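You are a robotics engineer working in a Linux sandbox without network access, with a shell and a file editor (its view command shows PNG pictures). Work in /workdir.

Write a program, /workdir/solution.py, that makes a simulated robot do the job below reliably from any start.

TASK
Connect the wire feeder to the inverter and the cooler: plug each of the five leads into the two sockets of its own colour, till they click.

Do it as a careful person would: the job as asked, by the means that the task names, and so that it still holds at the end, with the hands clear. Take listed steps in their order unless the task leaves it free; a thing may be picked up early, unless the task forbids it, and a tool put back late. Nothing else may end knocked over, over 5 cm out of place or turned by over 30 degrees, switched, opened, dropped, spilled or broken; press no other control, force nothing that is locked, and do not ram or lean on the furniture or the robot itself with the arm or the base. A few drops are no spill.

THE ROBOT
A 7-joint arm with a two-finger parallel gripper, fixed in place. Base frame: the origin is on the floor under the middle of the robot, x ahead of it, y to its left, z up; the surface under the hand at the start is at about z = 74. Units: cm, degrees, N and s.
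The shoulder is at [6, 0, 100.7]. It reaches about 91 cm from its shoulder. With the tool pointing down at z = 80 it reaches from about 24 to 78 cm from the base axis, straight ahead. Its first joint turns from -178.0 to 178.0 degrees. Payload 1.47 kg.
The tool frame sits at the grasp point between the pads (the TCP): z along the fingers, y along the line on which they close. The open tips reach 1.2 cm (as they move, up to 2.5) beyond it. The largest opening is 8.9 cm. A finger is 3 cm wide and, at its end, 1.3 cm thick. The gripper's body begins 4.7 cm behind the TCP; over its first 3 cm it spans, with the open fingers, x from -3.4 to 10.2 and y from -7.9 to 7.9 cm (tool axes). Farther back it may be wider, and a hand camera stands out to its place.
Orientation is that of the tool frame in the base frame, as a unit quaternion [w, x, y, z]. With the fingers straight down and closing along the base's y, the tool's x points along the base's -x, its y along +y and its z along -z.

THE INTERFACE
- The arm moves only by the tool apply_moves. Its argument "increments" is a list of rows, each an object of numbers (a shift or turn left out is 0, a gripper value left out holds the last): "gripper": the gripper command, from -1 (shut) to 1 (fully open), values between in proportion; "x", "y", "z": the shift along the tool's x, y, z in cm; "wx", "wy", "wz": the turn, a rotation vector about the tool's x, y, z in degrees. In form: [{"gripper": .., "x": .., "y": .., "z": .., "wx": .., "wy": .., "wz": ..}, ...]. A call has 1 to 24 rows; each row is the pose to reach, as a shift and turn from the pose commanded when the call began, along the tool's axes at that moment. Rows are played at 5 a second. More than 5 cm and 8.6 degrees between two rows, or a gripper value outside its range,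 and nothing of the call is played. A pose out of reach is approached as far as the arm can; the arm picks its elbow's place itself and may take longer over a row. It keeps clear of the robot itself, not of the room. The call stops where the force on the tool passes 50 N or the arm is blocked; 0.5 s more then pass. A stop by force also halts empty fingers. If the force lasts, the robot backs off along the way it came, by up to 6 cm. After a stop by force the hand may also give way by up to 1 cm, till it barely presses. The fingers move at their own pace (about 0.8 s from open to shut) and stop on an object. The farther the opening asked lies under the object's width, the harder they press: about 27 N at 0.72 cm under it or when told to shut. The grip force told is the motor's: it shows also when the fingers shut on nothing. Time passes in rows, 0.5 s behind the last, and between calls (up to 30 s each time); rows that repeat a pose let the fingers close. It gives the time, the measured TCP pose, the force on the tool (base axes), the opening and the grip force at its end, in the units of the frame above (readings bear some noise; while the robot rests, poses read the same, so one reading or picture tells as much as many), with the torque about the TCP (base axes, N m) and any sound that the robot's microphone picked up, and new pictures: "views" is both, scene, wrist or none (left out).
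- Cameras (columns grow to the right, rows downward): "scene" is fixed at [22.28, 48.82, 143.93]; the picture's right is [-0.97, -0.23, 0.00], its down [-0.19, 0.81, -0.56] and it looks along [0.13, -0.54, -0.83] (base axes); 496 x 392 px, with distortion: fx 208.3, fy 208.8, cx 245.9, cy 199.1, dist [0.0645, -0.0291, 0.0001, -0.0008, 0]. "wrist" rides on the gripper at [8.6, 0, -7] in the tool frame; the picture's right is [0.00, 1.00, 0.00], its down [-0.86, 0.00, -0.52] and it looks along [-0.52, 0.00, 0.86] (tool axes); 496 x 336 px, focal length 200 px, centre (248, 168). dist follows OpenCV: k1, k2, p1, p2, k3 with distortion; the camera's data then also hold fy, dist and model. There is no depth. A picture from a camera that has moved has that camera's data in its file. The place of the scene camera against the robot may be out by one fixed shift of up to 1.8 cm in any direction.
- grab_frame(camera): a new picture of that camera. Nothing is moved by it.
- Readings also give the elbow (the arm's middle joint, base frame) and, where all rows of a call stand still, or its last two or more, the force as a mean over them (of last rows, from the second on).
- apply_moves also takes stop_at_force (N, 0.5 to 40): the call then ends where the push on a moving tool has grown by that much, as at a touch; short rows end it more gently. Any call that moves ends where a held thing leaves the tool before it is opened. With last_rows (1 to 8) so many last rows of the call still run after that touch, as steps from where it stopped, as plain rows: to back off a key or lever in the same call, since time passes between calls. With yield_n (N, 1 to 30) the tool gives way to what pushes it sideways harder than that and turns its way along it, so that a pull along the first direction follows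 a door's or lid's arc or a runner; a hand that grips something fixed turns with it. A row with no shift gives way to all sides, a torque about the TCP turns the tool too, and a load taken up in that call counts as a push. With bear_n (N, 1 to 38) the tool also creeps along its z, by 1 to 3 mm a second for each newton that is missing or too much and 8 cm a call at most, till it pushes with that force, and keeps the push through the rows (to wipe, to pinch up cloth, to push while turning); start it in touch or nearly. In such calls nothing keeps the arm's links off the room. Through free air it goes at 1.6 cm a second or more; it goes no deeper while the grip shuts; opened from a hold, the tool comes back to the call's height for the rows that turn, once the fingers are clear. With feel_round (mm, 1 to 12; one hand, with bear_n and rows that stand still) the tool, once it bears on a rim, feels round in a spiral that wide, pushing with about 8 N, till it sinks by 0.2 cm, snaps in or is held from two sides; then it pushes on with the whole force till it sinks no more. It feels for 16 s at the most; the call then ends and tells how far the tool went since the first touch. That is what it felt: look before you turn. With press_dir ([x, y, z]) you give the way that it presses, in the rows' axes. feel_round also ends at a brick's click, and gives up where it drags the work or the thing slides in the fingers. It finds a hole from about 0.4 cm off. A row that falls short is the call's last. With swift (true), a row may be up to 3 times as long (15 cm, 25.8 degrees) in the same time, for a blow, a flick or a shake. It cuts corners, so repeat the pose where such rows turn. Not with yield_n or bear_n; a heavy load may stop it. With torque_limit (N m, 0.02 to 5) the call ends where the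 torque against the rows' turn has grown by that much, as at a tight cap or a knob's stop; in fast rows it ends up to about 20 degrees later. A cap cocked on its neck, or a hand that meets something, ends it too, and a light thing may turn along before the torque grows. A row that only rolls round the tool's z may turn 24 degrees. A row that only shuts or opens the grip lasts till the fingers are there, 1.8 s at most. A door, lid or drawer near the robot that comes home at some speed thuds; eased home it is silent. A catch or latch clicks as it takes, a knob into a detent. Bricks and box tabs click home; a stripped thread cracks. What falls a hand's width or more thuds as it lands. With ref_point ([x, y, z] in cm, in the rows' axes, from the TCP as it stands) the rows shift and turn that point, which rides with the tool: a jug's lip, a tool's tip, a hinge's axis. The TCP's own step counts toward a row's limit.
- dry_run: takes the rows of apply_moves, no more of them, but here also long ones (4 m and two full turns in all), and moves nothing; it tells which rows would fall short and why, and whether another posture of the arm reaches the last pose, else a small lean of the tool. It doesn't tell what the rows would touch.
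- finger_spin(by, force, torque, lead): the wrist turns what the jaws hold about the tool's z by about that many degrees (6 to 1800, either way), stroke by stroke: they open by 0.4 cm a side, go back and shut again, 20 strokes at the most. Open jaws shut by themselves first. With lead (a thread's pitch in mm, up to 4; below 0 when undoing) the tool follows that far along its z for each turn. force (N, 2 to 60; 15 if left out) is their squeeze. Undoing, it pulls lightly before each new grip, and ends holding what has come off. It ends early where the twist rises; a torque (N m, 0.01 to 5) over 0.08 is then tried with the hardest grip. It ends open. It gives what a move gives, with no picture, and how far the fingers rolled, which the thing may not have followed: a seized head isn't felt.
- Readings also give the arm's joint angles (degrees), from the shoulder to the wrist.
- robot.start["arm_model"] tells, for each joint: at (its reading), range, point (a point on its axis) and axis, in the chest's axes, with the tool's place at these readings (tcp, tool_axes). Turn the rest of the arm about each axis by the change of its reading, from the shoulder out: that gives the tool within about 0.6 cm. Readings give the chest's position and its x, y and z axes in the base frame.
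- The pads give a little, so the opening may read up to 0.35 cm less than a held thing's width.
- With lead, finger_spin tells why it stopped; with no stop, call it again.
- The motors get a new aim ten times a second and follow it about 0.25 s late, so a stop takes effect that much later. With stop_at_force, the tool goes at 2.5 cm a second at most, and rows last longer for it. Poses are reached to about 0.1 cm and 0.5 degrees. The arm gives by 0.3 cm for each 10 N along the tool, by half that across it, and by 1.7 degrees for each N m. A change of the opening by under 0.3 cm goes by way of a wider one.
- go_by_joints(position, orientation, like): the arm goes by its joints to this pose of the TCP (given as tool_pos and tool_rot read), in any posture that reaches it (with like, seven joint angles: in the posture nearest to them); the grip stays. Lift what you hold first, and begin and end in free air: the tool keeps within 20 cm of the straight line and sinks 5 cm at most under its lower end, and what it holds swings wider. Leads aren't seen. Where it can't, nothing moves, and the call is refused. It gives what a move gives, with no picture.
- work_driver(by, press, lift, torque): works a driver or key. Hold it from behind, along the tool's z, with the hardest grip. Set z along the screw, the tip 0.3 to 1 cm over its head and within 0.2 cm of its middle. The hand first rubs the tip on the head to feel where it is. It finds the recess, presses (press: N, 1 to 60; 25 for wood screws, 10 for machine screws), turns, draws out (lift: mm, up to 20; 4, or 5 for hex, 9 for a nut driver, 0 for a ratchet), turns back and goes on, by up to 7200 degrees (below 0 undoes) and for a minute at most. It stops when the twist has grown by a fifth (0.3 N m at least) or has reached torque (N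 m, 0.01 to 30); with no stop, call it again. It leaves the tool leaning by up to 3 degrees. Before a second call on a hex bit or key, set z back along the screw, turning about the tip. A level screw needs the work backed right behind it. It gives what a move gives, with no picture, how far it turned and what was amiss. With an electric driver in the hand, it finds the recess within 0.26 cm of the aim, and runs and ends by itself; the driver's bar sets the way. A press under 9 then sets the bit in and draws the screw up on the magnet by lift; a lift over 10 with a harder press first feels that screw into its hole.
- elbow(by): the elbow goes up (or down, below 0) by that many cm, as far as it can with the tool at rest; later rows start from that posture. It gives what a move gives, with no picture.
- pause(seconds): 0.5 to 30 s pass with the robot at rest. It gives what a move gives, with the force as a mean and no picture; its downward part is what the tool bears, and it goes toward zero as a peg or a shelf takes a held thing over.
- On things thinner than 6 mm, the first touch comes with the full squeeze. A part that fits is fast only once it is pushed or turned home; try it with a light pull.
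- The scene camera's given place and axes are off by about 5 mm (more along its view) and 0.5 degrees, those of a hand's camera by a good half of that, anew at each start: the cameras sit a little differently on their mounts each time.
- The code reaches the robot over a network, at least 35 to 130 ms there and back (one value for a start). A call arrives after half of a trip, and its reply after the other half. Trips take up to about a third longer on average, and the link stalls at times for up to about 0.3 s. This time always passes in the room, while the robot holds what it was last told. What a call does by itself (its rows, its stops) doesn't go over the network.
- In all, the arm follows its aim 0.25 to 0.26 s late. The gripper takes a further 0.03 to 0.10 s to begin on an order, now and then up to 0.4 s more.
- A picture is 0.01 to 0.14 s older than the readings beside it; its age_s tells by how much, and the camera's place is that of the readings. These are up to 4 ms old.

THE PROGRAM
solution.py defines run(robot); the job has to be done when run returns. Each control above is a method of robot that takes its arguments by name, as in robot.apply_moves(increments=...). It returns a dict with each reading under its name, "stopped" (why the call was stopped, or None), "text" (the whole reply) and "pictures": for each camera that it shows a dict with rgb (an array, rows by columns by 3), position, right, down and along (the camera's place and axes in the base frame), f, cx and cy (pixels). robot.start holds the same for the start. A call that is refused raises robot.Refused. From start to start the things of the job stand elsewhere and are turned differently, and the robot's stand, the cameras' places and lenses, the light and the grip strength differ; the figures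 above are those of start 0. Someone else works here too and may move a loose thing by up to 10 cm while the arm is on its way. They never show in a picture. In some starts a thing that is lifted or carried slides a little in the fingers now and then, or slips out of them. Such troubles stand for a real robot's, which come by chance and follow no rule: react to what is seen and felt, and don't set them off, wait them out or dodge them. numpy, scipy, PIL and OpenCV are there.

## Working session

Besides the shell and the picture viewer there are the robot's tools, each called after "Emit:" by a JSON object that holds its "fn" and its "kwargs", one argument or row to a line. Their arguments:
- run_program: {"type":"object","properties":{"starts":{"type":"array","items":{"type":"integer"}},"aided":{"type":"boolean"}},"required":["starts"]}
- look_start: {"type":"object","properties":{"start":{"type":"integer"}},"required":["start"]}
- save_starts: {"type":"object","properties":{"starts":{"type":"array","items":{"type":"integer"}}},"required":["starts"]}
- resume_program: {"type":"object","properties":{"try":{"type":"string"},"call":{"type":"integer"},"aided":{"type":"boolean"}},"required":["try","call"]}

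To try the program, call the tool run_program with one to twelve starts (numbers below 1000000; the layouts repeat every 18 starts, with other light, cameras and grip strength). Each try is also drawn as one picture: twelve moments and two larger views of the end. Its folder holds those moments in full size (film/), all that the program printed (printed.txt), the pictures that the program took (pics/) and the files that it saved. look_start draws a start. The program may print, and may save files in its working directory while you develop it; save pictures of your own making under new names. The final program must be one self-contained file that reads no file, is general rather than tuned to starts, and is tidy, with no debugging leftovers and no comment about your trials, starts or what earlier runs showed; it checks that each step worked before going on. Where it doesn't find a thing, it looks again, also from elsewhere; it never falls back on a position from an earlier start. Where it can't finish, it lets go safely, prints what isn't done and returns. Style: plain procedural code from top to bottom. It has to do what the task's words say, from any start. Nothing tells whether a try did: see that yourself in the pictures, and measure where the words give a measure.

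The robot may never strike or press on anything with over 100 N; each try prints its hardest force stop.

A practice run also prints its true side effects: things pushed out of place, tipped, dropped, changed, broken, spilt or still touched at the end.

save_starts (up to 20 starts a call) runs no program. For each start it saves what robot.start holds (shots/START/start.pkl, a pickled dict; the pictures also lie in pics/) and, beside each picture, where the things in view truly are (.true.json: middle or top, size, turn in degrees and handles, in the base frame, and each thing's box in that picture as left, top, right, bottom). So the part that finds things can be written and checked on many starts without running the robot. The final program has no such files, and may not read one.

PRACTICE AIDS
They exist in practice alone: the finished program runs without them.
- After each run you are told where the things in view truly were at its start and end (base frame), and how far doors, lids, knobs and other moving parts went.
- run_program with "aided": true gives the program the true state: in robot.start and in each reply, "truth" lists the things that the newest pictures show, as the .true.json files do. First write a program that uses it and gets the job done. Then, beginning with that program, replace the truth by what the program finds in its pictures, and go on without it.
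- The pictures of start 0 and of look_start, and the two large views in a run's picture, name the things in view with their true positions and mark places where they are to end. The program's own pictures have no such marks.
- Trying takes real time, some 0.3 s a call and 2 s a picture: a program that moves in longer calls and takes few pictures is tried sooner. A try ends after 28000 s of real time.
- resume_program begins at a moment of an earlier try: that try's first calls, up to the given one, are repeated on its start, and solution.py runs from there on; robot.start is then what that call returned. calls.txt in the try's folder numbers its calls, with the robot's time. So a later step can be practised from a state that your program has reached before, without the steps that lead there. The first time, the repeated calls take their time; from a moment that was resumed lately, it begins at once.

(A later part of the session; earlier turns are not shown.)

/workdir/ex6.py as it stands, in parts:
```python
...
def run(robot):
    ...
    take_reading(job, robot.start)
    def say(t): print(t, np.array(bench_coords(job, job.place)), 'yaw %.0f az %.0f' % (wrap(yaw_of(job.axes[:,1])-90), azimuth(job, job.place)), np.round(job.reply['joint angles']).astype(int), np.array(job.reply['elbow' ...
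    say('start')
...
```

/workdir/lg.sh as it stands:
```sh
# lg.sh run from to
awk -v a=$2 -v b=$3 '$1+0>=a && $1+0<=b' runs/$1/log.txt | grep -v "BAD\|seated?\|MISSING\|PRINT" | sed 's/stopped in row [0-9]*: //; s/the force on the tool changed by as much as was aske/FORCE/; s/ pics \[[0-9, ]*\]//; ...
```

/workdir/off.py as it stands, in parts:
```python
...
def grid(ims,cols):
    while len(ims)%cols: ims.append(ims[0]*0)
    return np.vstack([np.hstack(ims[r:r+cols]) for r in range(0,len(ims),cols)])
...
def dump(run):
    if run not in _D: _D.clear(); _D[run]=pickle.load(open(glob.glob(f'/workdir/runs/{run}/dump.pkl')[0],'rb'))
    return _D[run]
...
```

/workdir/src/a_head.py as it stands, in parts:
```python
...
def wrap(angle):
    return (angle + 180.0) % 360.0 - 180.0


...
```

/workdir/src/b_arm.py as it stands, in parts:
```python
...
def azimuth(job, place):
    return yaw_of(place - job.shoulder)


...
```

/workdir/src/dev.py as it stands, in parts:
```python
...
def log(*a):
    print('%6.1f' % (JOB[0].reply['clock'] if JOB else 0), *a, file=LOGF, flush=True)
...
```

```bash
cd /workdir && cat src/e_leads.py
```

```text
# ---------------------------------------------------------------- finding the leads
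# Each pixel is labelled as bare ground, as one of the COLOURS (1 to 5), as unsure or as hidden.

BARE, UNSURE, HIDDEN = 0, 6, 7
VOXEL = 0.33


def label_of(colour):
    return COLOURS.index(colour) + 1


def finger_reach(opening):
    """How far the fingertips are beyond the tool point."""
    return 2.5 - 0.6 * (opening / FULL_OPENING) ** 2


def box_corners(xs, ys, zs):
    return np.array([[x, y, z] for x in xs for y in ys for z in zs], float)


def hand_mask(view):
    """The pixels that the hand covers."""
    mask = np.zeros(view.rgb.shape[:2], np.uint8)
    half, tip = view.opening / 2.0, finger_reach(view.opening)
    boxes = [box_corners((-3.4, 2.6), (-8, 8), (-4.7, -4.6))]
    for side in (-1, 1):
        boxes.append(box_corners((-1.7, 1.7), (side * (half - 0.1), side * (half + 1.2)), (-2, tip + 0.1)))
        boxes.append(box_corners((-1.9, 1.9), (side * (half - 0.3), side * (half + 3.2)), (-4.7, tip - 2.6)))
    for box in boxes:
        pixels, _ = project(view, view.tool_place + box @ view.tool_axes.T)
        cv2.fillConvexPoly(mask, cv2.convexHull(np.round(pixels).astype(np.int32)), 1)
    return mask > 0


def segment(view):
    """Label each pixel by its colour. Near a lead, what may be a glint or a shadow is left open."""
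    maps = np.array([view.maps[colour] for colour in HUE])
    labels = np.where(view.shade < 0.42, label_of("black"), BARE).astype(np.uint8)
    coloured = maps.sum(axis=0) > 0.5
    labels[coloured] = np.array([label_of(colour) for colour in HUE])[maps.argmax(axis=0)[coloured]]
    disc = cv2.getStructuringElement(cv2.MORPH_ELLIPSE, (19, 19))
    near_black = cv2.dilate((labels == label_of("black")).astype(np.uint8), disc) > 0
    enclosed = cv2.morphologyEx((labels != BARE).astype(np.uint8), cv2.MORPH_CLOSE, disc) > 0
    dim = (view.shade < 0.6) | (enclosed & (view.image.max(axis=2) < 0.75))
    labels[(labels == BARE) & ((near_black & dim) | (enclosed & (view.saturation > 0.14)))] = UNSURE
    return labels


def label_view(job, view):
    """Label the pixels, leaving out the hand, the print on the fronts and the dark floor."""
    rows, columns = np.indices(view.rgb.shape[:2])
    rays = np.dstack([(np.dstack([columns, rows]) - view.centre) / view.focal, np.ones(rows.shape)])
    rays = rays @ view.axes.T
    side, out, height = bench_coords(job, view.place)
    to_table = height / np.maximum(-rays[..., 2], 1e-3)
    to_front = out / np.maximum(rays @ job.inward, 1e-3)
    side, out, height = bench_coords(job, view.place + rays * np.minimum(to_table, to_front)[..., None])
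    labels = segment(view)
    off_table = (out < 0.25) | (out > job.table_depth - 0.4) | (side > job.table_end - 0.4)
    labels[off_table & np.isin(labels, (label_of("black"), UNSURE))] = HIDDEN
    labels[(out > 0.25) & off_table & (labels == BARE)] = HIDDEN
    for place in bench_coords(job, job.sockets)[0]:
        labels[(out < 0.01) & (np.hypot(side - place, height - SOCKET_HEIGHT) < DISC_RADIUS + 0.25)] = HIDDEN
    labels[hand_mask(view)] = HIDDEN
    view.labels = np.pad(labels, 1, constant_values=HIDDEN)
    view.solid = cv2.distanceTransform((view.labels != BARE).astype(np.uint8), cv2.DIST_L2, 3)
    view.solid[view.labels == HIDDEN] = 99.0


def pixel_index(view, points):
    """Where points fall in the padded label picture, as flat indices, and their depths."""
    pixels, depth = project(view, points)
    height, width = view.labels.shape
    column = np.clip(pixels[..., 0] + 1.5, 0, width - 1).astype(np.int32)
    row = np.clip(pixels[..., 1] + 1.5, 0, height - 1).astype(np.int32)
    return row * width + column, depth


def measure_table(job, views):
    """Find the table's front edge and its right end, where the bright top stops."""
    def edge(steps, points):
        bright = np.array([np.median(sample(view.image.max(axis=2), project(view, points)[0], 0.0), axis=1)
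                           for view in views]).max(axis=0)
        return steps[np.flatnonzero(bright > 0.45).max(initial=0)]

    steps = np.arange(25.0, 55.0, 0.25)
    job.table_end = edge(steps, bench_point(job, steps[:, None], np.arange(4.0, 24.0), 0.0))
    job.table_depth = edge(steps, bench_point(job, np.arange(-25.0, 20.0), steps[:, None], 0.0))


def carve(job, views, sides, outs):
    """The small cubes over a part of the table that no picture sees through.

    Gives their places, their colours' labels, and the radius of the ball that fits round each.
    """
    grid = np.meshgrid(np.arange(*sides, VOXEL), np.arange(max(outs[0], 0.4), outs[1], VOXEL),
                       np.arange(0.4, 8.0, VOXEL), indexing="ij")
    points = bench_point(job, *(axis.ravel() for axis in grid))
    votes, room = np.zeros((len(points), HIDDEN + 1), np.int8), np.full(len(points), 9.0)
    for view in views:
        grown = np.where(view.labels == BARE, cv2.dilate(view.labels, cv2.getStructuringElement(cv2.MORPH_CROSS, (3, 3))),
                         view.labels)
        index, depth = pixel_index(view, points)
        seen = grown.ravel()[index]
        kept = seen != BARE
        points, votes = points[kept], votes[kept]
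        votes[np.arange(len(points)), seen[kept]] += 1
        room = np.minimum(room[kept], (view.solid.ravel()[index] * depth / view.focal)[kept])
    colours = votes[:, 1:UNSURE]
    kept = (colours.max(axis=1) >= 2) & (3 * colours.max(axis=1) >= votes[:, 1:HIDDEN].sum(axis=1))
    sure = (room > 0) & (colours.sum(axis=1) >= 3 * votes[:, UNSURE])
    return SimpleNamespace(points=points[kept], votes=votes[kept], room=room[kept], sure=sure[kept],
                           labels=colours[kept].argmax(axis=1) + 1)


def evidence(colour, own, other, bare, unsure=0.0):
    """A table of scores by label."""
    table = np.full(HIDDEN + 1, float(other))
    table[[BARE, UNSURE, HIDDEN, label_of(colour)]] = bare, unsure, 0.0, own
    return table


def plug_scores(views, colour, centres, directions):
    """How well plugs at these poses fit the pictures: about 1 for a plug that is seen whole."""
    radius = PLUG_RADIUS[colour]
    body = evidence(colour, 1.0, 0.15, -2.0, 0.3 if colour == "black" else -0.3) / 24.0
    beside = evidence(colour, -1.0, 0.0, 0.0) / 24.0
    cable = evidence(colour, 1.0, 0.2, -1.0) / 20.0
    pin = evidence(colour, -1.0, 0.0, 0.0) / 20.0
    if colour != "yellow":
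        pin[label_of("yellow")] = (2.0 if colour == "black" else 1.0) / 20.0
    probes = [(t, w * radius, body) for t in (-1.55, -0.8, 0.0, 0.8, 1.55) for w in (-0.8, -0.3, 0.3, 0.8)]
    probes += [(t, w * (radius + 0.35), beside) for t in (-1.4, -0.5, 0.5, 1.4) for w in (-1, 1)]
    probes += [(t, w * 0.9 * radius, beside) for t in (-2.9, 2.8) for w in (-1, 1)] + [(3.7, 0.0, beside)]
    probes += [(t, 0.0, cable) for t in (-3.5, -4.1, -4.7)] + [(t, 0.0, pin) for t in (2.3, 2.6, 2.9)]
    along, across, tables = (np.array(column) for column in zip(*probes))
    total, weight = 0.0, 0.0
    for view in views:
        sideways = unit(np.cross(directions, view.place - centres))
        points = (centres[:, None] + along[:, None] * directions[:, None] + across[:, None] * sideways[:, None])
        seen = view.labels.ravel()[pixel_index(view, points)[0]]
        total = total + tables[np.arange(len(probes)), seen].sum(axis=1)
        weight = weight + (seen[:, :20] != HIDDEN).mean(axis=1)
    return total / np.maximum(weight, 2.0)


def outline(view, colour, centre, direction):
    """Points on a plug's outline as this view sees it, and steps that lead outward from them."""
    radius = 1.03 * PLUG_RADIUS[colour]
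    sideways = unit(np.cross(direction, view.place - centre))
    facing = np.cross(sideways, direction)
    offsets, tangents, outward = [], [], []
    for side in (-1, 1):
        for t, r in [(t, radius) for t in np.linspace(-1.5, 1.5, 7)] + [(-3.5, CABLE_RADIUS[colour])]:
            offsets.append(t * direction + side * r * sideways)
            tangents.append(direction)
            outward.append(side * sideways)
    for end in (-1, 1):
        open_face = end * direction @ (view.place - centre - end * HALF_BODY * direction) > 0
        bulge = -facing if open_face else facing
        whole = not open_face and (colour != "black" or end > 0)
        for angle in np.radians((-50, -25, 0, 25, 50) if whole else (-50, 50)):
            offsets.append(end * HALF_BODY * direction + radius * (np.cos(angle) * bulge + np.sin(angle) * sideways))
            tangents.append(np.cos(angle) * sideways - np.sin(angle) * bulge)
            outward.append(end * direction)
    return np.array(offsets), np.array(tangents), np.array(outward)


def find_edges(view, colour, pixels, normals, span):
    """How far along each normal the plug's colour ends most sharply, and whether it does."""
    inside = view.image.max(axis=2) if colour == "black" else 1.3 - view.maps[colour]
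    steps = span[:, None] * np.linspace(-1.0, 1.0, 31)
    before, after = (sample(inside, pixels[:, None] + (steps + k)[..., None] * normals[:, None]) for k in (-0.8, 0.8))
    rise = (after - before) / np.sqrt(after + 0.05)
    at = np.arange(len(pixels)), (rise * np.exp(-0.7 * (steps / span[:, None]) ** 2)).argmax(axis=1)
    return steps[at], (rise[at] > 0.1) & (np.abs(steps[at]) < 0.95 * span)


def refine_plug(job, views, colour, centre, direction):
    """Fit a plug's pose to the edges of its body; gives the pose and the share of edges found."""
    for reach in (0.6, 0.45, 0.3, 0.25):
        across = unit(np.cross(UP, direction))
        lever = np.array([np.cross(direction, across), across])
        rows, gaps, tried = [], [], 0
        for view in views:
            offsets, tangents, outward = outline(view, colour, centre, direction)
            points = centre + offsets
            pixels, depth = project(view, points)
            along = project(view, points + 0.1 * tangents)[0] - pixels
            normals = unit(along[:, ::-1] * (1, -1))
            normals *= np.sign(((project(view, points + 0.1 * outward)[0] - pixels) * normals).sum(1))[:, None]
            gap, found = find_edges(view, colour, pixels, normals, reach * view.focal / depth + 1.0)
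            just_inside = view.labels.ravel()[pixel_index(view, points - 0.2 * outward)[0]]
            in_sight = np.isin(just_inside, (BARE, UNSURE, label_of(colour)))
            tried += in_sight.sum()
            found &= in_sight
            moves = np.stack([((project(view, points + 0.01 * e)[0] - pixels) * normals).sum(1) / 0.01
                              for e in np.eye(3)], axis=1)
            turns = (moves @ lever.T) * (offsets @ direction)[:, None]
            rows.append(np.column_stack([moves, turns, view.focal / depth])[found])
            gaps.append(gap[found])
        rows, gaps = np.vstack(rows), np.concatenate(gaps)
        ends = np.array([-HALF_BODY, HALF_BODY])
        rises = np.column_stack([np.tile(UP, (2, 1)), np.outer(ends, lever[:, 2]), np.zeros(2)])
        sunk = job.origin[2] + PLUG_RADIUS[colour] - centre[2] - ends * direction[2]
        change, on_table = np.zeros(6), np.zeros(2)
        for _ in range(6):
            weights = 1.0 / (1.0 + ((gaps - rows @ change) / (2.5 * reach)) ** 2)
            change = np.linalg.solve(
                (rows.T * weights) @ rows + (rises.T * on_table) @ rises + np.diag([3, 3, 3, 30, 30, 300]),
                (rows.T * weights) @ gaps + (rises.T * on_table) @ sunk)
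            on_table = 1e4 * (rises @ change < sunk)
        centre, direction = centre + change[:3], unit(direction + change[3:5] @ lever)
    return centre, direction, (np.abs(gaps - rows @ change) < 1.0).sum() / max(tried, 1)


def trace_cable(job, views, colour, centre, direction):
    """Points along the cable, about 1 cm apart, from the plug's ferrule on."""
    table = evidence(colour, 1.0, 0.3, -1.0)
    floor = job.origin[2] + CABLE_RADIUS[colour]
    point, back = centre - (HALF_BODY + FERRULE_LENGTH) * direction, -direction
    yaws, pitches = (grid.ravel() for grid in np.meshgrid(np.arange(-27.0, 28.0, 3.0), np.arange(-12.0, 13.0, 3.0)))
    path = [point]
    for _ in range(13):
        ways = heading(yaw_of(back) + yaws, 0.8 * pitch_of(back) + pitches)
        ahead = point + ways[:, None] * np.array([0.7, 1.3, 1.9, 2.5])[:, None]
        ahead[..., 2] = np.maximum(ahead[..., 2], floor)
        score, weight = 0.0, 0.0
        for view in views:
            sideways = 0.7 * CABLE_RADIUS[colour] * unit(np.cross(ways, view.place - point))[:, None]
            seen = view.labels.ravel()[pixel_index(view, np.concatenate([ahead - sideways, ahead + sideways], 1))[0]]
            score, weight = score + table[seen].mean(axis=1), weight + (seen != HIDDEN).mean(axis=1)
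        score = score / np.maximum(weight, 1.5) - 0.003 * np.abs(yaws) - 0.006 * np.abs(pitches)
        if score.max() < 0.1:
            break
        step = point + ways[score.argmax()]
        step[2] = max(step[2], floor)
        point, back = step, unit(step - point)
        path.append(point)


def finish_plug(job, views, colour, centre, direction):
    centre, direction, fit = refine_plug(job, views, colour, centre, direction)
    score = plug_scores(views, colour, centre[None], direction[None])[0]
    return SimpleNamespace(colour=colour, centre=centre, direction=direction, fit=fit, score=score,
                           cable=trace_cable(job, views, colour, centre, direction))


def find_plugs(job, views, hull, colour, count):
    """Up to so many loose plugs of a colour, the plainest first."""
    radius = PLUG_RADIUS[colour]
    side, out, height = bench_coords(job, hull.points)
    likely = ((hull.votes[:, label_of(colour)] >= 1) & (hull.room > 0.6 * radius) & (height > radius - 0.25)
              & (out > 1.0) & ~((height > 3.5) & (out < 4.5)) & (side > -40.0) & (side < job.table_end))
    centres = hull.points[likely][np.argsort(-hull.votes[likely, label_of(colour)] - hull.room[likely])[:2500]]
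    if not len(centres):
        return []
    yaws = np.arange(0.0, 360.0, 12.0)
    scores = np.array([plug_scores(views, colour, centres, np.tile(heading(yaw), (len(centres), 1))) for yaw in yaws])
    plugs = []
    while len(plugs) < count + 3 and scores.max() > 0.15:
        k, n = np.unravel_index(scores.argmax(), scores.shape)
        near = np.flatnonzero(np.linalg.norm(centres - centres[n], axis=1) < 0.8)
        tries = np.array([(m, yaws[k] + yaw, pitch) for m in near for yaw in (-6, 0, 6) for pitch in (-24, -12, 0, 12, 24)])
        starts, directions = centres[tries[:, 0].astype(int)], heading(tries[:, 1], tries[:, 2])
        best = (plug_scores(views, colour, starts, directions) - 0.002 * np.abs(tries[:, 2])).argmax()
        plug = finish_plug(job, views, colour, starts[best], directions[best])
        scores[:, near] = -1.0
        if plug.score > 0.35 and plug.fit > 0.45:
            plugs.append(plug)
            offsets = centres - plug.centre
            along = offsets @ plug.direction
            beside = np.linalg.norm(np.cross(offsets, plug.direction) * (1, 1, 1), axis=1)
            scores[:, (np.abs(along) < 3.0) & (beside < 1.4 * radius)] = -1.0
    chosen = []
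    for plug in sorted(plugs, key=lambda plug: -plug.score - 0.5 * plug.fit):
        if all(np.linalg.norm(plug.centre - other.centre) > 1.7 * radius for other in chosen):
            chosen.append(plug)
    return chosen[:count]


def is_seated(job, views, socket):
    """Whether a plug still stands out from a socket: no two pictures may see through it."""
    points = job.sockets[socket] - np.linspace(1.6, 3.4, 7)[:, None] * job.inward
    bare = [(view.labels.ravel()[pixel_index(view, points)[0]] == BARE).mean() for view in views]
    return np.clip(2.0 * np.array(bare) - 0.8, 0.0, None).sum() < 1.1
```

```bash
cd /workdir && cat src/d_sockets.py; cat off.py vs.py ends.py; ls runs | tail -20; ls runs/011_start7 | head -20
```

```text
# ---------------------------------------------------------------- finding the sockets

def match_socket_row(job, view):
    """Find the row of coloured discs in a picture from afar: score, yaw and middle."""
    cell = 0.6
    x, y = np.meshgrid(*(np.arange(-100.0, 100.0, cell),) * 2)
    grid = np.stack([x, y, np.full_like(x, ROUGH_TABLE_Z + SOCKET_HEIGHT)], axis=-1)
    pixels, _ = project(view, grid)
    blobs = {colour: np.minimum(cv2.GaussianBlur(sample(view.maps[colour], pixels), (0, 0), 1.4) / 0.5, 1)
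             for colour in HUE}
    best = (0.0, 0.0, None)
    looking = yaw_of(view.axes[:, 2])
    for yaw in looking + np.arange(-90.0, 90.0, 1.5):
        dx, dy, _ = -heading(yaw - 90.0) / cell
        score = sum(cv2.warpAffine(blobs[colour], np.float32([[1, 0, side * dx], [0, 1, side * dy]]), x.shape)
                    for colour, side in SOCKETS if colour in HUE)
        if score.max() > best[0]:
            best = (score.max(), yaw, grid.reshape(-1, 3)[score.argmax()])
    return best


def find_disc(job, view, colour, guess, search):
    """The pixel of a socket's middle, from the rim of its disc; None if that isn't well seen."""
    cell = 0.2
    span = np.arange(-round((search + 2.7) / cell), round((search + 2.7) / cell) + 1) * cell
    across, upward = np.meshgrid(span, span)
    patch = guess + across[..., None] * job.right + upward[..., None] * UP
    radius = np.hypot(across, upward)
    ring, around = (radius > 1.2) & (radius < 1.85), (radius > 2.15) & (radius < 2.7)
    kernel = (ring / ring.sum() - around / around.sum()).astype(np.float32)
    response = cv2.filter2D(sample(view.maps[colour], project(view, patch)[0]), -1, kernel)
    response[radius > search] = 0.0
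    if response.max() < 0.35:
        return None
    middle = patch.reshape(-1, 3)[response.argmax()]

    angles, radii = np.arange(72) * np.pi / 36, np.linspace(1.45, 2.5, 22)
    circle = np.column_stack([np.cos(angles), np.sin(angles), np.ones(72)])
    spokes = circle[:, :2] @ np.array([job.right, UP])
    for _ in range(4):
        rays = sample(view.image, project(view, middle + spokes[:, None] * radii[:, None])[0], 9.0)
        inner, outer = rays[:, :3].mean(axis=1), rays[:, -3:].mean(axis=1)
        disc, panel = np.median(inner, axis=0), np.median(outer, axis=0)
        contrast = np.linalg.norm(disc - panel)
        good = ((np.linalg.norm(inner - disc, axis=1) < 0.3 * contrast)
                & (np.linalg.norm(outer - panel, axis=1) < 0.3 * contrast))
        if good.sum() < 30:
            return None
        step = (inner - outer)[good, None]
        inside = ((rays[good] - outer[good, None]) * step).sum(-1) / (step ** 2).sum(-1)
        rim = radii[0] + (np.clip(inside, -0.1, 1.1).sum(axis=1) - 0.5) * (radii[1] - radii[0])
        fit = np.linalg.lstsq(circle[good], rim, rcond=None)[0]
        middle = middle + fit[0] * job.right + fit[1] * UP
    if good.sum() < 54 or np.std(circle[good] @ fit - rim) > 0.07 or abs(fit[2] - DISC_RADIUS) > 0.3:
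        return None
    return project(view, middle)[0]


def adjust_sockets(job, views, search):
    """Solve for the sockets' places and the camera's mounting; gives each socket's sightings."""
    sightings = [[(k, find_disc(job, view, colour, job.sockets[k], search))
                  for k, (colour, _) in enumerate(SOCKETS) if colour in HUE or search < 2.0]
                 for view in views]
    sightings = [[(k, pixel) for k, pixel in seen if pixel is not None] for seen in sightings]
    counts = np.bincount([k for seen in sightings for k, _ in seen], minlength=len(SOCKETS))
    if (counts >= 2).sum() < 4:
        raise Trouble("too few sockets seen")
    sides = np.array([side for _, side in SOCKETS])

    def misfit(values):
        mount, middle, yaw, offsets = values[:6], values[6:9], values[9], values[10:].reshape(-1, 3)
        sockets = middle + sides[:, None] * heading(yaw - 90.0) + offsets
        errors = [mount, 0.2 * offsets.ravel()]
        errors += [3.0 * np.diff(offsets[list(machine)], axis=0).ravel() for machine in MACHINES]
        for view, seen in zip(views, sightings):
            mount_camera(view, mount)
            errors += [project(view, sockets[k])[0] - pixel for k, pixel in seen]
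        return np.concatenate(errors)

    start = np.r_[job.mount, job.origin + SOCKET_HEIGHT * UP, job.yaw, np.zeros(3 * len(SOCKETS))]
    values = least_squares(misfit, start, loss="soft_l1", f_scale=0.5, max_nfev=25).x
    if np.median(np.abs(misfit(values))) > 1.0:
        raise Trouble("the pictures of the sockets don't agree")
    job.mount = values[:6]
    job.sockets = values[6:9] + sides[:, None] * heading(values[9] - 90.0) + values[10:].reshape(-1, 3)
    along, middle = np.polyfit(sides, job.sockets, 1)
    set_bench(job, middle - SOCKET_HEIGHT * UP, yaw_of(along) + 90.0)
    return counts


def socket_view(job, side, out, height, yaw, tilt, roll=0.0):
    axes = turn(roll * heading(job.yaw + yaw)) @ tool_axes(job.yaw + yaw, tilt)
    return look_from(job, bench_point(job, side, out, height), axes, 1)


def measure_sockets(job):
    """Look at the fronts from several sides, first from a safe distance."""
    job.sockets = bench_point(job, [side for _, side in SOCKETS], 0.0, SOCKET_HEIGHT)
    views = [socket_view(job, side, 19.0, 21.0, yaw, 25.0) for side, yaw in ((18, 0), (0, 5), (-16, 20))]
    adjust_sockets(job, views, 4.0)
    for pose in ((-23, 10, 12, 20, 25), (-10, 11, 13, 50, 10), (2, 9, 12, 5, 5, -20),
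                 (12, 11, 14, 45, 35), (22, 10, 12, 5, 25, 15), (14, 11, 13, -25, 15)):
        views.append(socket_view(job, *pose))
    counts = adjust_sockets(job, views, 1.0)
    for k in np.flatnonzero(counts < 2):
        views += [socket_view(job, SOCKETS[k][1] + side, 10, 12, 10 + 3 * side, 25) for side in (0, 6)]
    if counts.min() < 2 and adjust_sockets(job, views, 1.5).min() < 1:
        raise Trouble("a socket isn't to be seen")


def find_sockets(job):
    """Find the machines, turning to look around if they aren't in the first picture."""
    view = make_view(job, job.robot.start)
    for toward in (0.0, 40.0, -40.0, 80.0, -80.0, None):
        score, yaw, middle = match_socket_row(job, view)
        if score > 3.3:
            set_bench(job, middle - SOCKET_HEIGHT * UP, yaw)
            try:
                return measure_sockets(job)
            except Trouble as trouble:
                print("Looking again:", trouble)
                job.mount = np.zeros(6)
        if toward is not None:
            view = look_from(job, *home_pose(job, toward, 1), 1)
    raise Trouble("the machines' sockets weren't found")


import pickle,glob,time,sys
for f in sorted(glob.glob('/workdir/src/[a-z]_*.py')): exec(compile(open(f).read(),f,'exec'))
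np.set_printoptions(precision=2, suppress=True, linewidth=200)
def load(e):
    job=SimpleNamespace(**e['job']); views=[]
    for v in e['views']:
        v=SimpleNamespace(**v); mount_camera(v,job.mount); colour_maps(v); views.append(v)
    return job,views
PAL={'black':(255,0,255),'yellow':(0,255,255),'green':(0,255,0),'blue':(255,80,0),'red':(0,0,255)}
def paint(v):
    o=sum(v.maps[c][...,None]*np.array(PAL[c]) for c in PAL)
    return np.clip(o,0,255).astype(np.uint8)
def grid(ims,cols):
    while len(ims)%cols: ims.append(ims[0]*0)
    return np.vstack([np.hstack(ims[r:r+cols]) for r in range(0,len(ims),cols)])
LP=np.array([(40,40,40),(255,0,255),(0,255,255),(0,255,0),(255,80,0),(0,0,255),(110,60,110),(150,150,150)],np.uint8)
_D={}
def dump(run):
    if run not in _D: _D.clear(); _D[run]=pickle.load(open(glob.glob(f'/workdir/runs/{run}/dump.pkl')[0],'rb'))
    return _D[run]
def get_view(run,n,job):
    v=SimpleNamespace(**dump(run)['views'][n]); v.rgb=cv2.imdecode(v.png,1); mount_camera(v,job.mount); colour_maps(v); return v
def get_scene(run,k):
    e=dump(run)['scenes'][k]; job=SimpleNamespace(**e['job'])
    views=[get_view(run,n,job) for n in e['views']]
    T=list({(t['name'],tuple(t['centre'])):t for v in views for t in (v.truth or []) if 'plug' in t['name']}.values())
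    return job,views,e['colours'],T
def bright(v): return np.ascontiguousarray(np.clip(v.image**0.8*200,0,255).astype(np.uint8)[...,::-1])
def top(job,sc,K=12):
    im=np.full((34*K,84*K,3),30,np.uint8)
    def px(p):
        s,o,h=bench_coords(job,np.asarray(p)); return np.stack([(s+46)*K,o*K],-1).astype(np.int32)
    h=sc.matter[:,2]-job.origin[2]
    for i in np.argsort(h):
        p=px(sc.matter[i]); cv2.rectangle(im,tuple(p-2),tuple(p+2),tuple(int(x*(0.35+0.65*min(h[i]/5,1))) for x in LP[sc.labels[i]]),-1)
    for ps in sc.plugs.values():
        for p in ps:
            cv2.arrowedLine(im,tuple(px(p.centre-1.9*p.direction)),tuple(px(p.centre+3*p.direction)),(255,255,255),2); cv2.polylines(im,[px(p.cable)],False,(255,255,255),1)
    return im
def mark(job,v,sc):
    im=bright(v)
    for ps in sc.plugs.values():
        for p in ps:
            q=project(v,np.array([p.centre-1.9*p.direction,p.centre+3*p.direction]))[0].astype(int)
            cv2.arrowedLine(im,tuple(q[0]),tuple(q[1]),(255,255,255),1,tipLength=.2)
    return im
# vs.py run scene [view indices]
from off import *
job,views,colours,T=get_scene(sys.argv[1],int(sys.argv[2]))
sc=read_scene(job,views,COLOURS)
for c,ps in sc.plugs.items():
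    for p in ps: print(c,np.array(bench_coords(job,p.centre)),'y%.0f p%.0f s%.2f f%.2f'%(wrap(yaw_of(p.direction)-job.yaw),pitch_of(p.direction),p.score,p.fit))
idx=[int(a) for a in sys.argv[3:]] or [1,2]
ims=grid([mark(job,views[i],sc) for i in idx],2)
t=top(job,sc)[:,:992]
cv2.imwrite('tmp/a.png',np.vstack([t,ims]))
from off import *
ims=[]
for run in sys.argv[1:]:
    D=dump(run); e=[s for s in D['scenes'] if len(s['views'])==4][-1]; job=SimpleNamespace(**e['job'])
    vs=[get_view(run,n,job) for n in e['views'][1:3]]
    vs.sort(key=lambda v:-bench_coords(job,v.place)[0])
    im=np.hstack([bright(v)[:250] for v in vs]); cv2.putText(im,run,(5,15),0,.5,(0,255,255),1); ims.append(im)
cv2.imwrite('tmp/a.png',grid(ims,2))
008_start5
008_start7
008_start9
009_start11
009_start17
009_start2
009_start7
010_start2
011_start0
011_start1
011_start11
011_start14
011_start16
011_start17
011_start2
011_start3
011_start4
011_start5
011_start7
011_start9
calls.txt
dump.pkl
film
film.png
log.txt
pics
printed.txt
solution.py
```

```bash
cd /workdir && for r in runs/011_start*; do echo "== $r"; grep -h "TROUBLE\|END" $r/log.txt $r/printed.txt 2>/dev/null | sed 's/  */ /g' | cut -c1-110 | sort -n -u; done
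```

```text
== runs/011_start0
 399.9 !! TROUBLE no grip: the fingers stopped 1.8 cm short and 2.9 cm apart
 435.8 !! TROUBLE no grip: the fingers stopped 3.6 cm short and 2.8 cm apart
 534.5 !! TROUBLE the grip is poor
 582.5 !! TROUBLE the grip is poor
 603.7 !! TROUBLE the plug isn't there at a closer look
 626.5 !! TROUBLE the plug isn't there at a closer look
 650.0 !! TROUBLE the plug isn't there at a closer look
 672.5 !! TROUBLE the plug isn't there at a closer look
 832.1 !! TROUBLE the plug isn't there at a closer look
 929.1 !! TROUBLE the plug isn't there at a closer look
1000.3 END plugged [0, 1, 2, 4, 5, 6, 7, 8]
== runs/011_start1
 333.1 !! TROUBLE there is no room for the fingers
 355.8 !! TROUBLE the plug isn't there at a closer look
 530.2 !! TROUBLE the arm doesn't reach all the way
 707.8 !! TROUBLE the arm doesn't reach all the way
 848.8 !! TROUBLE the plug isn't there at a closer look
 872.1 !! TROUBLE the plug isn't there at a closer look
 906.3 !! TROUBLE the plug isn't there at a closer look
 930.8 !! TROUBLE the plug isn't there at a closer look
 954.7 !! TROUBLE the plug isn't there at a closer look
 975.4 !! TROUBLE the plug isn't there at a closer look
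== runs/011_start11
 145.1 !! TROUBLE the grip is poor
 197.7 !! TROUBLE the grip is poor
 895.6 !! TROUBLE the grip is poor
 937.3 !! TROUBLE the arm doesn't reach all the way
 988.8 !! TROUBLE the arm doesn't reach all the way
1038.0 !! TROUBLE the arm doesn't reach all the way
1238.6 !! TROUBLE it doesn't click
1279.4 !! TROUBLE the arm doesn't reach all the way
1331.3 !! TROUBLE the arm doesn't reach all the way
== runs/011_start14
 343.7 !! TROUBLE the plug isn't there at a closer look
 497.2 !! TROUBLE it slipped out of the fingers
 538.7 !! TROUBLE no grip: the fingers stopped 0.5 cm short and 0.0 cm apart
 611.7 !! TROUBLE the plug isn't there at a closer look
 748.6 !! TROUBLE the plug isn't there at a closer look
 795.2 !! TROUBLE the plug isn't there at a closer look
 823.1 !! TROUBLE the plug isn't there at a closer look
 844.0 !! TROUBLE the plug isn't there at a closer look
 864.9 !! TROUBLE the plug isn't there at a closer look
== runs/011_start16
 173.1 !! TROUBLE no grip: the fingers stopped 1.2 cm short and 2.7 cm apart
 298.9 !! TROUBLE the grip is poor
 822.8 !! TROUBLE no grip: the fingers stopped 2.6 cm short and 3.0 cm apart
 961.1 !! TROUBLE the plug isn't there at a closer look
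 982.8 !! TROUBLE the plug isn't there at a closer look
1056.8 !! TROUBLE the plug isn't there at a closer look
== runs/011_start17
 156.7 !! TROUBLE no grip: the fingers stopped 1.7 cm short and 2.8 cm apart
 263.5 !! TROUBLE the arm doesn't reach all the way
 298.2 !! TROUBLE the arm doesn't reach all the way
 819.7 !! TROUBLE there is no room for the fingers
 843.1 !! TROUBLE there is no room for the fingers
 865.6 !! TROUBLE there is no room for the fingers
 888.1 !! TROUBLE there is no room for the fingers
 910.0 !! TROUBLE the plug isn't there at a closer look
 932.5 !! TROUBLE there is no room for the fingers
 956.4 !! TROUBLE there is no room for the fingers
== runs/011_start2
 434.8 !! TROUBLE it doesn't click
 540.2 !! TROUBLE no grip: the fingers stopped 2.6 cm short and 2.8 cm apart
 983.3 !! TROUBLE no grip: the fingers stopped 4.0 cm short and 3.3 cm apart
1004.0 !! TROUBLE there is no room for the fingers
1026.3 !! TROUBLE there is no room for the fingers
1046.7 !! TROUBLE the plug isn't there at a closer look
1066.8 !! TROUBLE the plug isn't there at a closer look
1088.8 !! TROUBLE the plug isn't there at a closer look
== runs/011_start3
 150.7 !! TROUBLE it doesn't click
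 321.2 !! TROUBLE the lead is held back on the way
 739.0 !! TROUBLE it slipped out of the fingers
 782.6 !! TROUBLE it slipped out of the fingers
 834.0 !! TROUBLE the grip is poor
 923.4 !! TROUBLE it doesn't click
1040.3 !! TROUBLE the lead is held back on the way
1161.5 !! TROUBLE the grip is poor
1270.9 !! TROUBLE it doesn't click
1385.0 !! TROUBLE it doesn't click
1495.6 !! TROUBLE it doesn't click
== runs/011_start4
 328.2 !! TROUBLE the arm doesn't reach all the way
 498.6 !! TROUBLE the plug isn't there at a closer look
 524.5 !! TROUBLE the plug isn't there at a closer look
 550.5 !! TROUBLE the plug isn't there at a closer look
 575.5 !! TROUBLE the plug isn't there at a closer look
 601.6 !! TROUBLE the plug isn't there at a closer look
 624.5 !! TROUBLE the plug isn't there at a closer look
 650.8 !! TROUBLE the plug isn't there at a closer look
 759.5 !! TROUBLE the arm doesn't reach all the way
 784.9 !! TROUBLE the plug isn't there at a closer look
 947.3 !! TROUBLE the plug isn't there at a closer look
== runs/011_start5
 113.4 !! TROUBLE the plug isn't there at a closer look
 136.8 !! TROUBLE the plug isn't there at a closer look
 163.6 !! TROUBLE the plug isn't there at a closer look
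 198.5 !! TROUBLE the plug isn't there at a closer look
 388.6 !! TROUBLE the plug isn't there at a closer look
 410.3 !! TROUBLE the plug isn't there at a closer look
 594.3 !! TROUBLE the plug isn't there at a closer look
 618.6 !! TROUBLE the plug isn't there at a closer look
 637.8 !! TROUBLE the plug isn't there at a closer look
 660.9 !! TROUBLE the plug isn't there at a closer look
 682.3 !! TROUBLE the plug isn't there at a closer look
 703.9 !! TROUBLE the plug isn't there at a closer look
 727.3 !! TROUBLE the plug isn't there at a closer look
== runs/011_start7
 199.9 !! TROUBLE no grip: the fingers stopped 2.0 cm short and 2.8 cm apart
 385.3 !! TROUBLE it doesn't click
 581.8 !! TROUBLE no grip: the fingers stopped 1.1 cm short and 0.0 cm apart
 877.6 !! TROUBLE there is no room for the fingers
 901.2 !! TROUBLE the plug isn't there at a closer look
 923.4 !! TROUBLE the plug isn't there at a closer look
 961.6 !! TROUBLE no grip: the fingers stopped 1.3 cm short and 1.8 cm apart
 981.6 !! TROUBLE the plug isn't there at a closer look
1030.3 !! TROUBLE it slipped out of the fingers
1131.0 END plugged [1, 4, 6, 7, 8, 9]
== runs/011_start9
 323.6 !! TROUBLE the grip is poor
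 439.4 !! TROUBLE no grip: the fingers stopped 0.0 cm short and 0.0 cm apart
 497.2 !! TROUBLE the lead is held back on the way
 548.9 !! TROUBLE the grip is poor
 606.5 !! TROUBLE the lead is held back on the way
 663.6 !! TROUBLE the lead is held back on the way
 764.2 !! TROUBLE the grip is poor
 785.9 !! TROUBLE the plug isn't there at a closer look
 843.2 !! TROUBLE the grip is poor
1055.7 !! TROUBLE the plug isn't there at a closer look
1075.6 !! TROUBLE the plug isn't there at a closer look
```

```bash
cd /workdir && cat > jt.py <<'EOF'
from off import *
import matplotlib; matplotlib.use('Agg')
import matplotlib.pyplot as plt
runs=sys.argv[1:]
fig,ax=plt.subplots(len(runs),1,figsize=(14,2.2*len(runs)))
for a,run in zip(np.atleast_1d(ax),runs):
    D=dump(run); job=SimpleNamespace(**D['job'])
    t=np.array([x[0] for x in D['track']]); P=np.array([x[1] for x in D['track']]); J=np.array([x[2] for x in D['track']])
    az=azimuth(job,P)
    a.plot(t,J[:,0]-az,label='j1-az'); a.plot(t,J[:,1],label='j2'); a.plot(t,J[:,2],label='j3'); a.plot(t,J[:,4],label='j5'); a.plot(t,J[:,6],label='j7')
    a.set_title(run+' yaw %.0f'%job.yaw,fontsize=8); a.grid()
    for l in open(f'runs/{run}/log.txt'):
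        if 'REACH' in l or "reach all" in l: a.axvline(float(l.split()[0]),color='k')
a.legend(); plt.tight_layout(); plt.savefig('tmp/a.png',dpi=80)
EOF
python jt.py 011_start0 011_start1 011_start11 011_start3 011_start17 2>&1 | tail -3
```

```text
    import matplotlib; matplotlib.use('Agg')
    ^^^^^^^^^^^^^^^^^
ModuleNotFoundError: No module named 'matplotlib'
```

```bash
cd /workdir && cat > jt.py <<'EOF'
from off import *
ims=[]
for run in sys.argv[1:]:
    D=dump(run); job=SimpleNamespace(**D['job'])
    t=np.array([x[0] for x in D['track']]); P=np.array([x[1] for x in D['track']]); J=np.array([x[2] for x in D['track']])
    az=azimuth(job,P); im=np.full((200,1400,3),255,np.uint8)
    X=lambda t:(np.asarray(t)*1.1).astype(np.int32); Y=lambda a:(100-np.asarray(a)/1.9).astype(np.int32)
    for a in (-180,-90,0,90,180): cv2.line(im,(0,int(Y(a))),(1400,int(Y(a))),(220,220,220))
    for l in open(f'runs/{run}/log.txt'):
        if 'REACH' in l or "reach all" in l: x=int(X(float(l.split()[0]))); cv2.line(im,(x,0),(x,200),(0,0,0))
    for y,c in ((wrap(J[:,0]-az),(0,0,255)),(J[:,1],(0,160,0)),(J[:,2],(255,0,0)),(J[:,4],(200,0,200)),(J[:,6],(0,180,220))):
        cv2.polylines(im,[np.column_stack([X(t),Y(y)])],False,c,1)
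    cv2.putText(im,run+' yaw %.0f  red j1-az, green j2, blue j3, purple j5, yellow j7'%job.yaw,(5,12),0,.4,(0,0,0),1); ims.append(im)
cv2.imwrite('tmp/a.png',np.vstack(ims))
EOF
python jt.py 011_start0 011_start1 011_start11 011_start3 011_start17 2>&1 | tail -3
```

```text
(no output)
```

View /workdir/tmp/a.png

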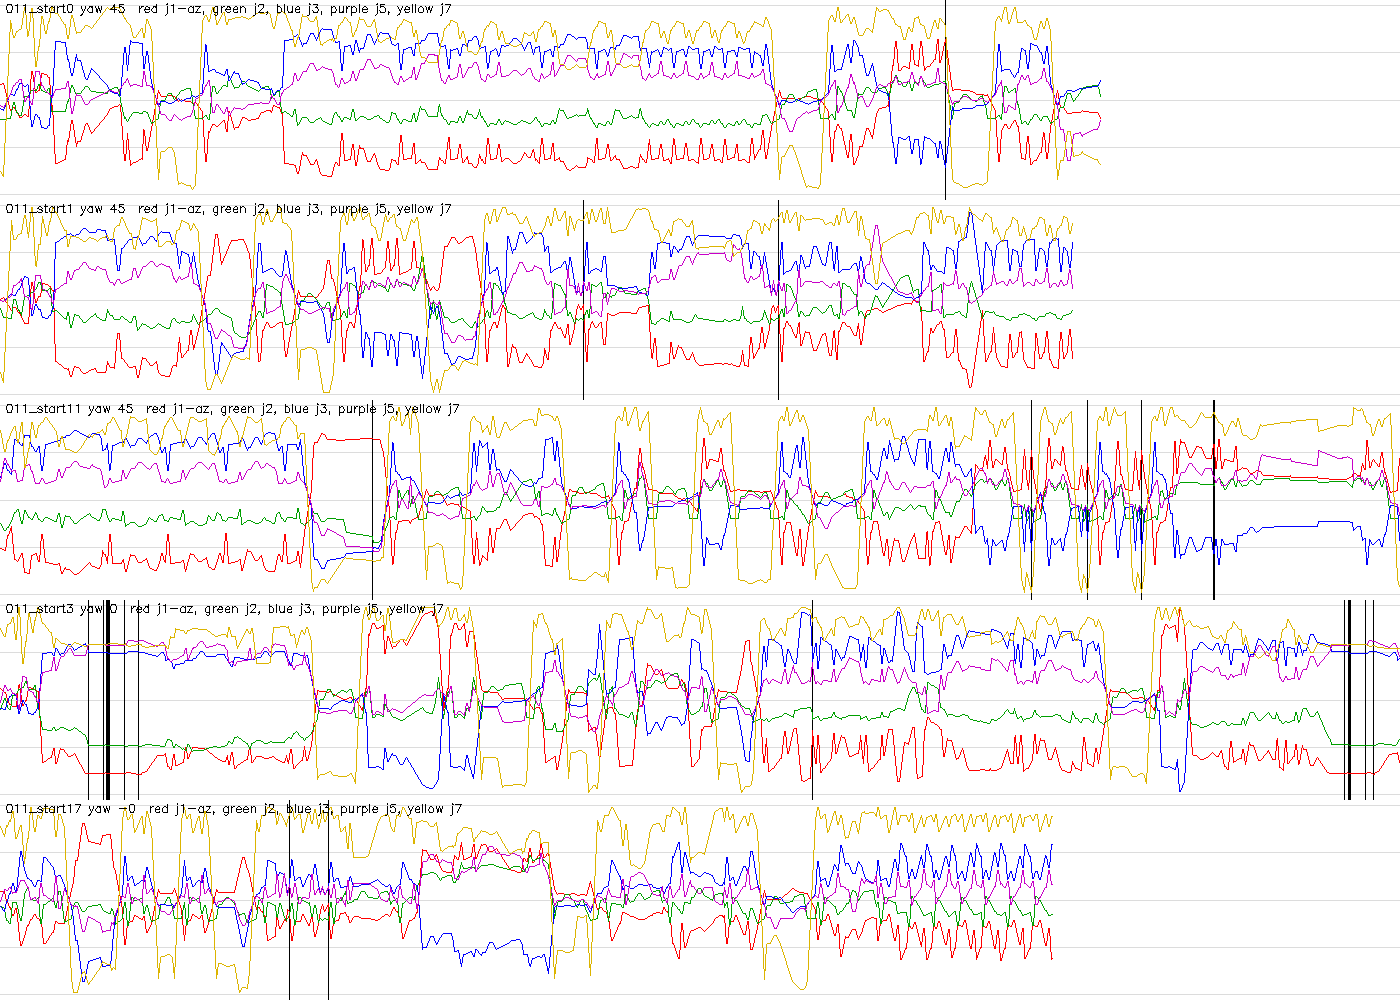

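```bash
cd /workdir && sh lg.sh 011_start11 895 990; echo; sh lg.sh 011_start17 225 300; echo; sh lg.sh 011_start1 495 531;  sh lg.sh 011_start1 670 708; echo; sh lg.sh 011_start4 290 329; sh lg.sh 011_start4 720 760
```

```text
 895.6 !! TROUBLE the grip is poor
 906.0 scene 26 plugged [2, 4, 5, 6, 8, 9]
 906.0 == work yellow [-16.2 6.5 0.9] y19 p-1 s0.85 f0.76 n13 -> socket 1
 916.4 scene 27 plugged [2, 4, 5, 6, 8, 9]
 916.4 yellow [-16.2 6.6 0.9] y19 p-1 s0.86 f0.80 n13 err [-0.1 0.1 0. -0.3 0.5]
 916.4 plug_in cost 0.6 wind -1 open 2.9 body 1 roll -0.0 at [-15.8 7.8 3. ]
 916.4 rewind -1
 931.0 rewind -1
 937.3 !! TROUBLE the arm doesn't reach all the way
 937.3 rewind 1
 959.2 scene 28 plugged [2, 4, 5, 6, 8, 9]
 959.2 == work yellow [-16.3 6.5 0.9] y19 p-1 s0.83 f0.76 n13 -> socket 1
 969.6 scene 29 plugged [2, 4, 5, 6, 8, 9]
 969.6 yellow [-16.2 6.5 0.9] y19 p-1 s0.86 f0.80 n13 err [-0.1 0.1 0.1 -0.3 1.2]
 969.6 plug_in cost 9.4 wind -1 open 2.9 body 1 roll -0.0 at [-15.5 9.5 3. ]
 969.6 rewind -1
 983.1 rewind -1
 988.8 !! TROUBLE the arm doesn't reach all the way
 988.8 rewind 1

 226.6 . None thud [ 0.9 22.1 35.8] F [-0.9, 0.5, 0.2] w 1.8
 243.9 scene 6 plugged [2]
 243.9 == work green [-8.4 12.7 1.1] y-5 p2 s0.90 f0.89 n6 -> socket 5
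 255.1 scene 7 plugged [2]
 255.1 green [-8.4 12.7 1.1] y-4 p1 s0.89 f0.88 n14 err [-0.1 -0.1 -0.1 -0.6 0.1]
 255.1 plug_in cost 1.9 wind 1 open 2.8 body 1 roll 0.0 at [-8.5 14. 3. ]
 258.4 rewind 1
 263.5 !! TROUBLE the arm doesn't reach all the way
 275.5 scene 8 plugged [2]
 275.5 == work green [-8.4 12.7 1.1] y-5 p2 s0.88 f0.87 n6 -> socket 5
 286.4 scene 9 plugged [2]
 286.4 green [-8.4 12.7 1.1] y-5 p1 s0.92 f0.86 n6 err [-0.1 -0.1 -0.1 -0.7 0.2]
 286.4 plug_in cost 4.9 wind 1 open 2.8 body 1 roll 0.0 at [-8.6 15.9 3. ]
 286.4 rewind 1
 293.2 rewind 1
 298.2 !! TROUBLE the arm doesn't reach all the way

 509.5 scene 16 plugged [1, 4, 6, 8]
 509.5 == work red [-6. 23. 1.] y-10 p6 s0.99 f0.89 n6 -> socket 9
 518.9 scene 17 plugged [1, 4, 6, 8]
 518.9 red [-6.1 23. 1. ] y-10 p6 s1.03 f0.91 n7 err [-0.1 0. -0.1 1.1 -1.2]
 518.9 red [-15.4 15.8 1.8] y-13 p-1 s1.01 f0.74 n14 err [-0.1 0.1 0. 0. -0.5]
 518.9 plug_in cost 1.4 wind 1 open 2.8 body 1 roll 0.0 at [-6.4 25. 3. ]
 518.9 rewind 1
 525.5 rewind 1
 530.2 !! TROUBLE the arm doesn't reach all the way
 670.7 pushed True tip err [-0.04, 0.61, -0.11]
 685.6 scene 22 plugged [1, 2, 4, 5, 6, 8]
 685.6 == work red [-10.6 21.3 1.1] y-5 p7 s0.98 f0.88 n7 -> socket 9
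 695.4 scene 23 plugged [1, 2, 4, 5, 6, 8]
 695.4 red [-10.6 21.4 1. ] y-5 p6 s1.03 f0.89 n9 err [ 0. -0. -0. 1.9 -0.6]
 695.4 plug_in cost 0.7 wind 1 open 2.8 body 1 roll 0.0 at [-10.8 23.4 3. ]
 695.4 rewind 1
 703.0 rewind 1
 707.8 !! TROUBLE the arm doesn't reach all the way

 291.7 pushed True tip err [0.04, 1.12, -0.63]
 307.7 scene 8 plugged [6, 7, 8, 9]
 307.7 == work yellow [-27.2 15.8 0.9] y-20 p-1 s0.86 f0.71 n14 -> socket 4
 317.0 scene 9 plugged [6, 7, 8, 9]
 317.0 yellow [-29.5 14.5 0.9] y-34 p-0 s0.86 f0.74 n14 err [-0.1 -0. -0. -0.5 0. ]
 317.0 yellow [-27.2 15.9 0.9] y-20 p-0 s0.85 f0.71 n14 err [-0.1 0. 0. 0.8 0.5]
 317.0 plug_in cost 10.9 wind 1 open 3.6 body 1 roll 0.0 at [-27.8 18.9 3. ]
 317.0 rewind 1
 323.3 . None REACH [-28.6 22.8 15.9] F [-0.4, -0.9, -0.6] w 8.9 [-13, -56, 37, 175, 38, 34, 173]
 323.3 rewind 1
 328.2 . None REACH [-28.5 23. 15.8] F [0.2, -0.6, -0.5] w 8.9 [-12, -56, 36, 175, 37, 34, 174]
 328.2 !! TROUBLE the arm doesn't reach all the way
 736.6 scene 30 plugged [3, 6, 7, 8, 9]
 736.6 == work yellow [-22.9 21.4 0.9] y1 p-0 s0.96 f0.89 n7 -> socket 4
 747.6 scene 31 plugged [3, 6, 7, 8, 9]
 747.6 yellow [-28.4 19.8 0.9] y-2 p-0 s0.96 f0.91 n10 err [-0.1 0.1 -0. 0.3 0. ]
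 747.6 yellow [-22.9 21.4 0.9] y1 p-0 s0.97 f0.89 n8 err [-0.1 0. -0. 0.1 0.2]
 747.6 plug_in cost 3.3 wind 1 open 2.9 body 1 roll 0.0 at [-22.9 24.2 3. ]
 747.6 rewind 1
 754.7 . None REACH [-22.7 26.8 14.2] F [0.6, -0.4, -0.5] w 8.85 [-15, -62, 18, 180, 26, 43, 157]
 754.7 rewind 1
 759.5 . None REACH [-22.7 26.7 14.3] F [-0.3, 0.8, -0.5] w 8.85 [-15, -62, 18, 180, 26, 43, 157]
 759.5 !! TROUBLE the arm doesn't reach all the way
```

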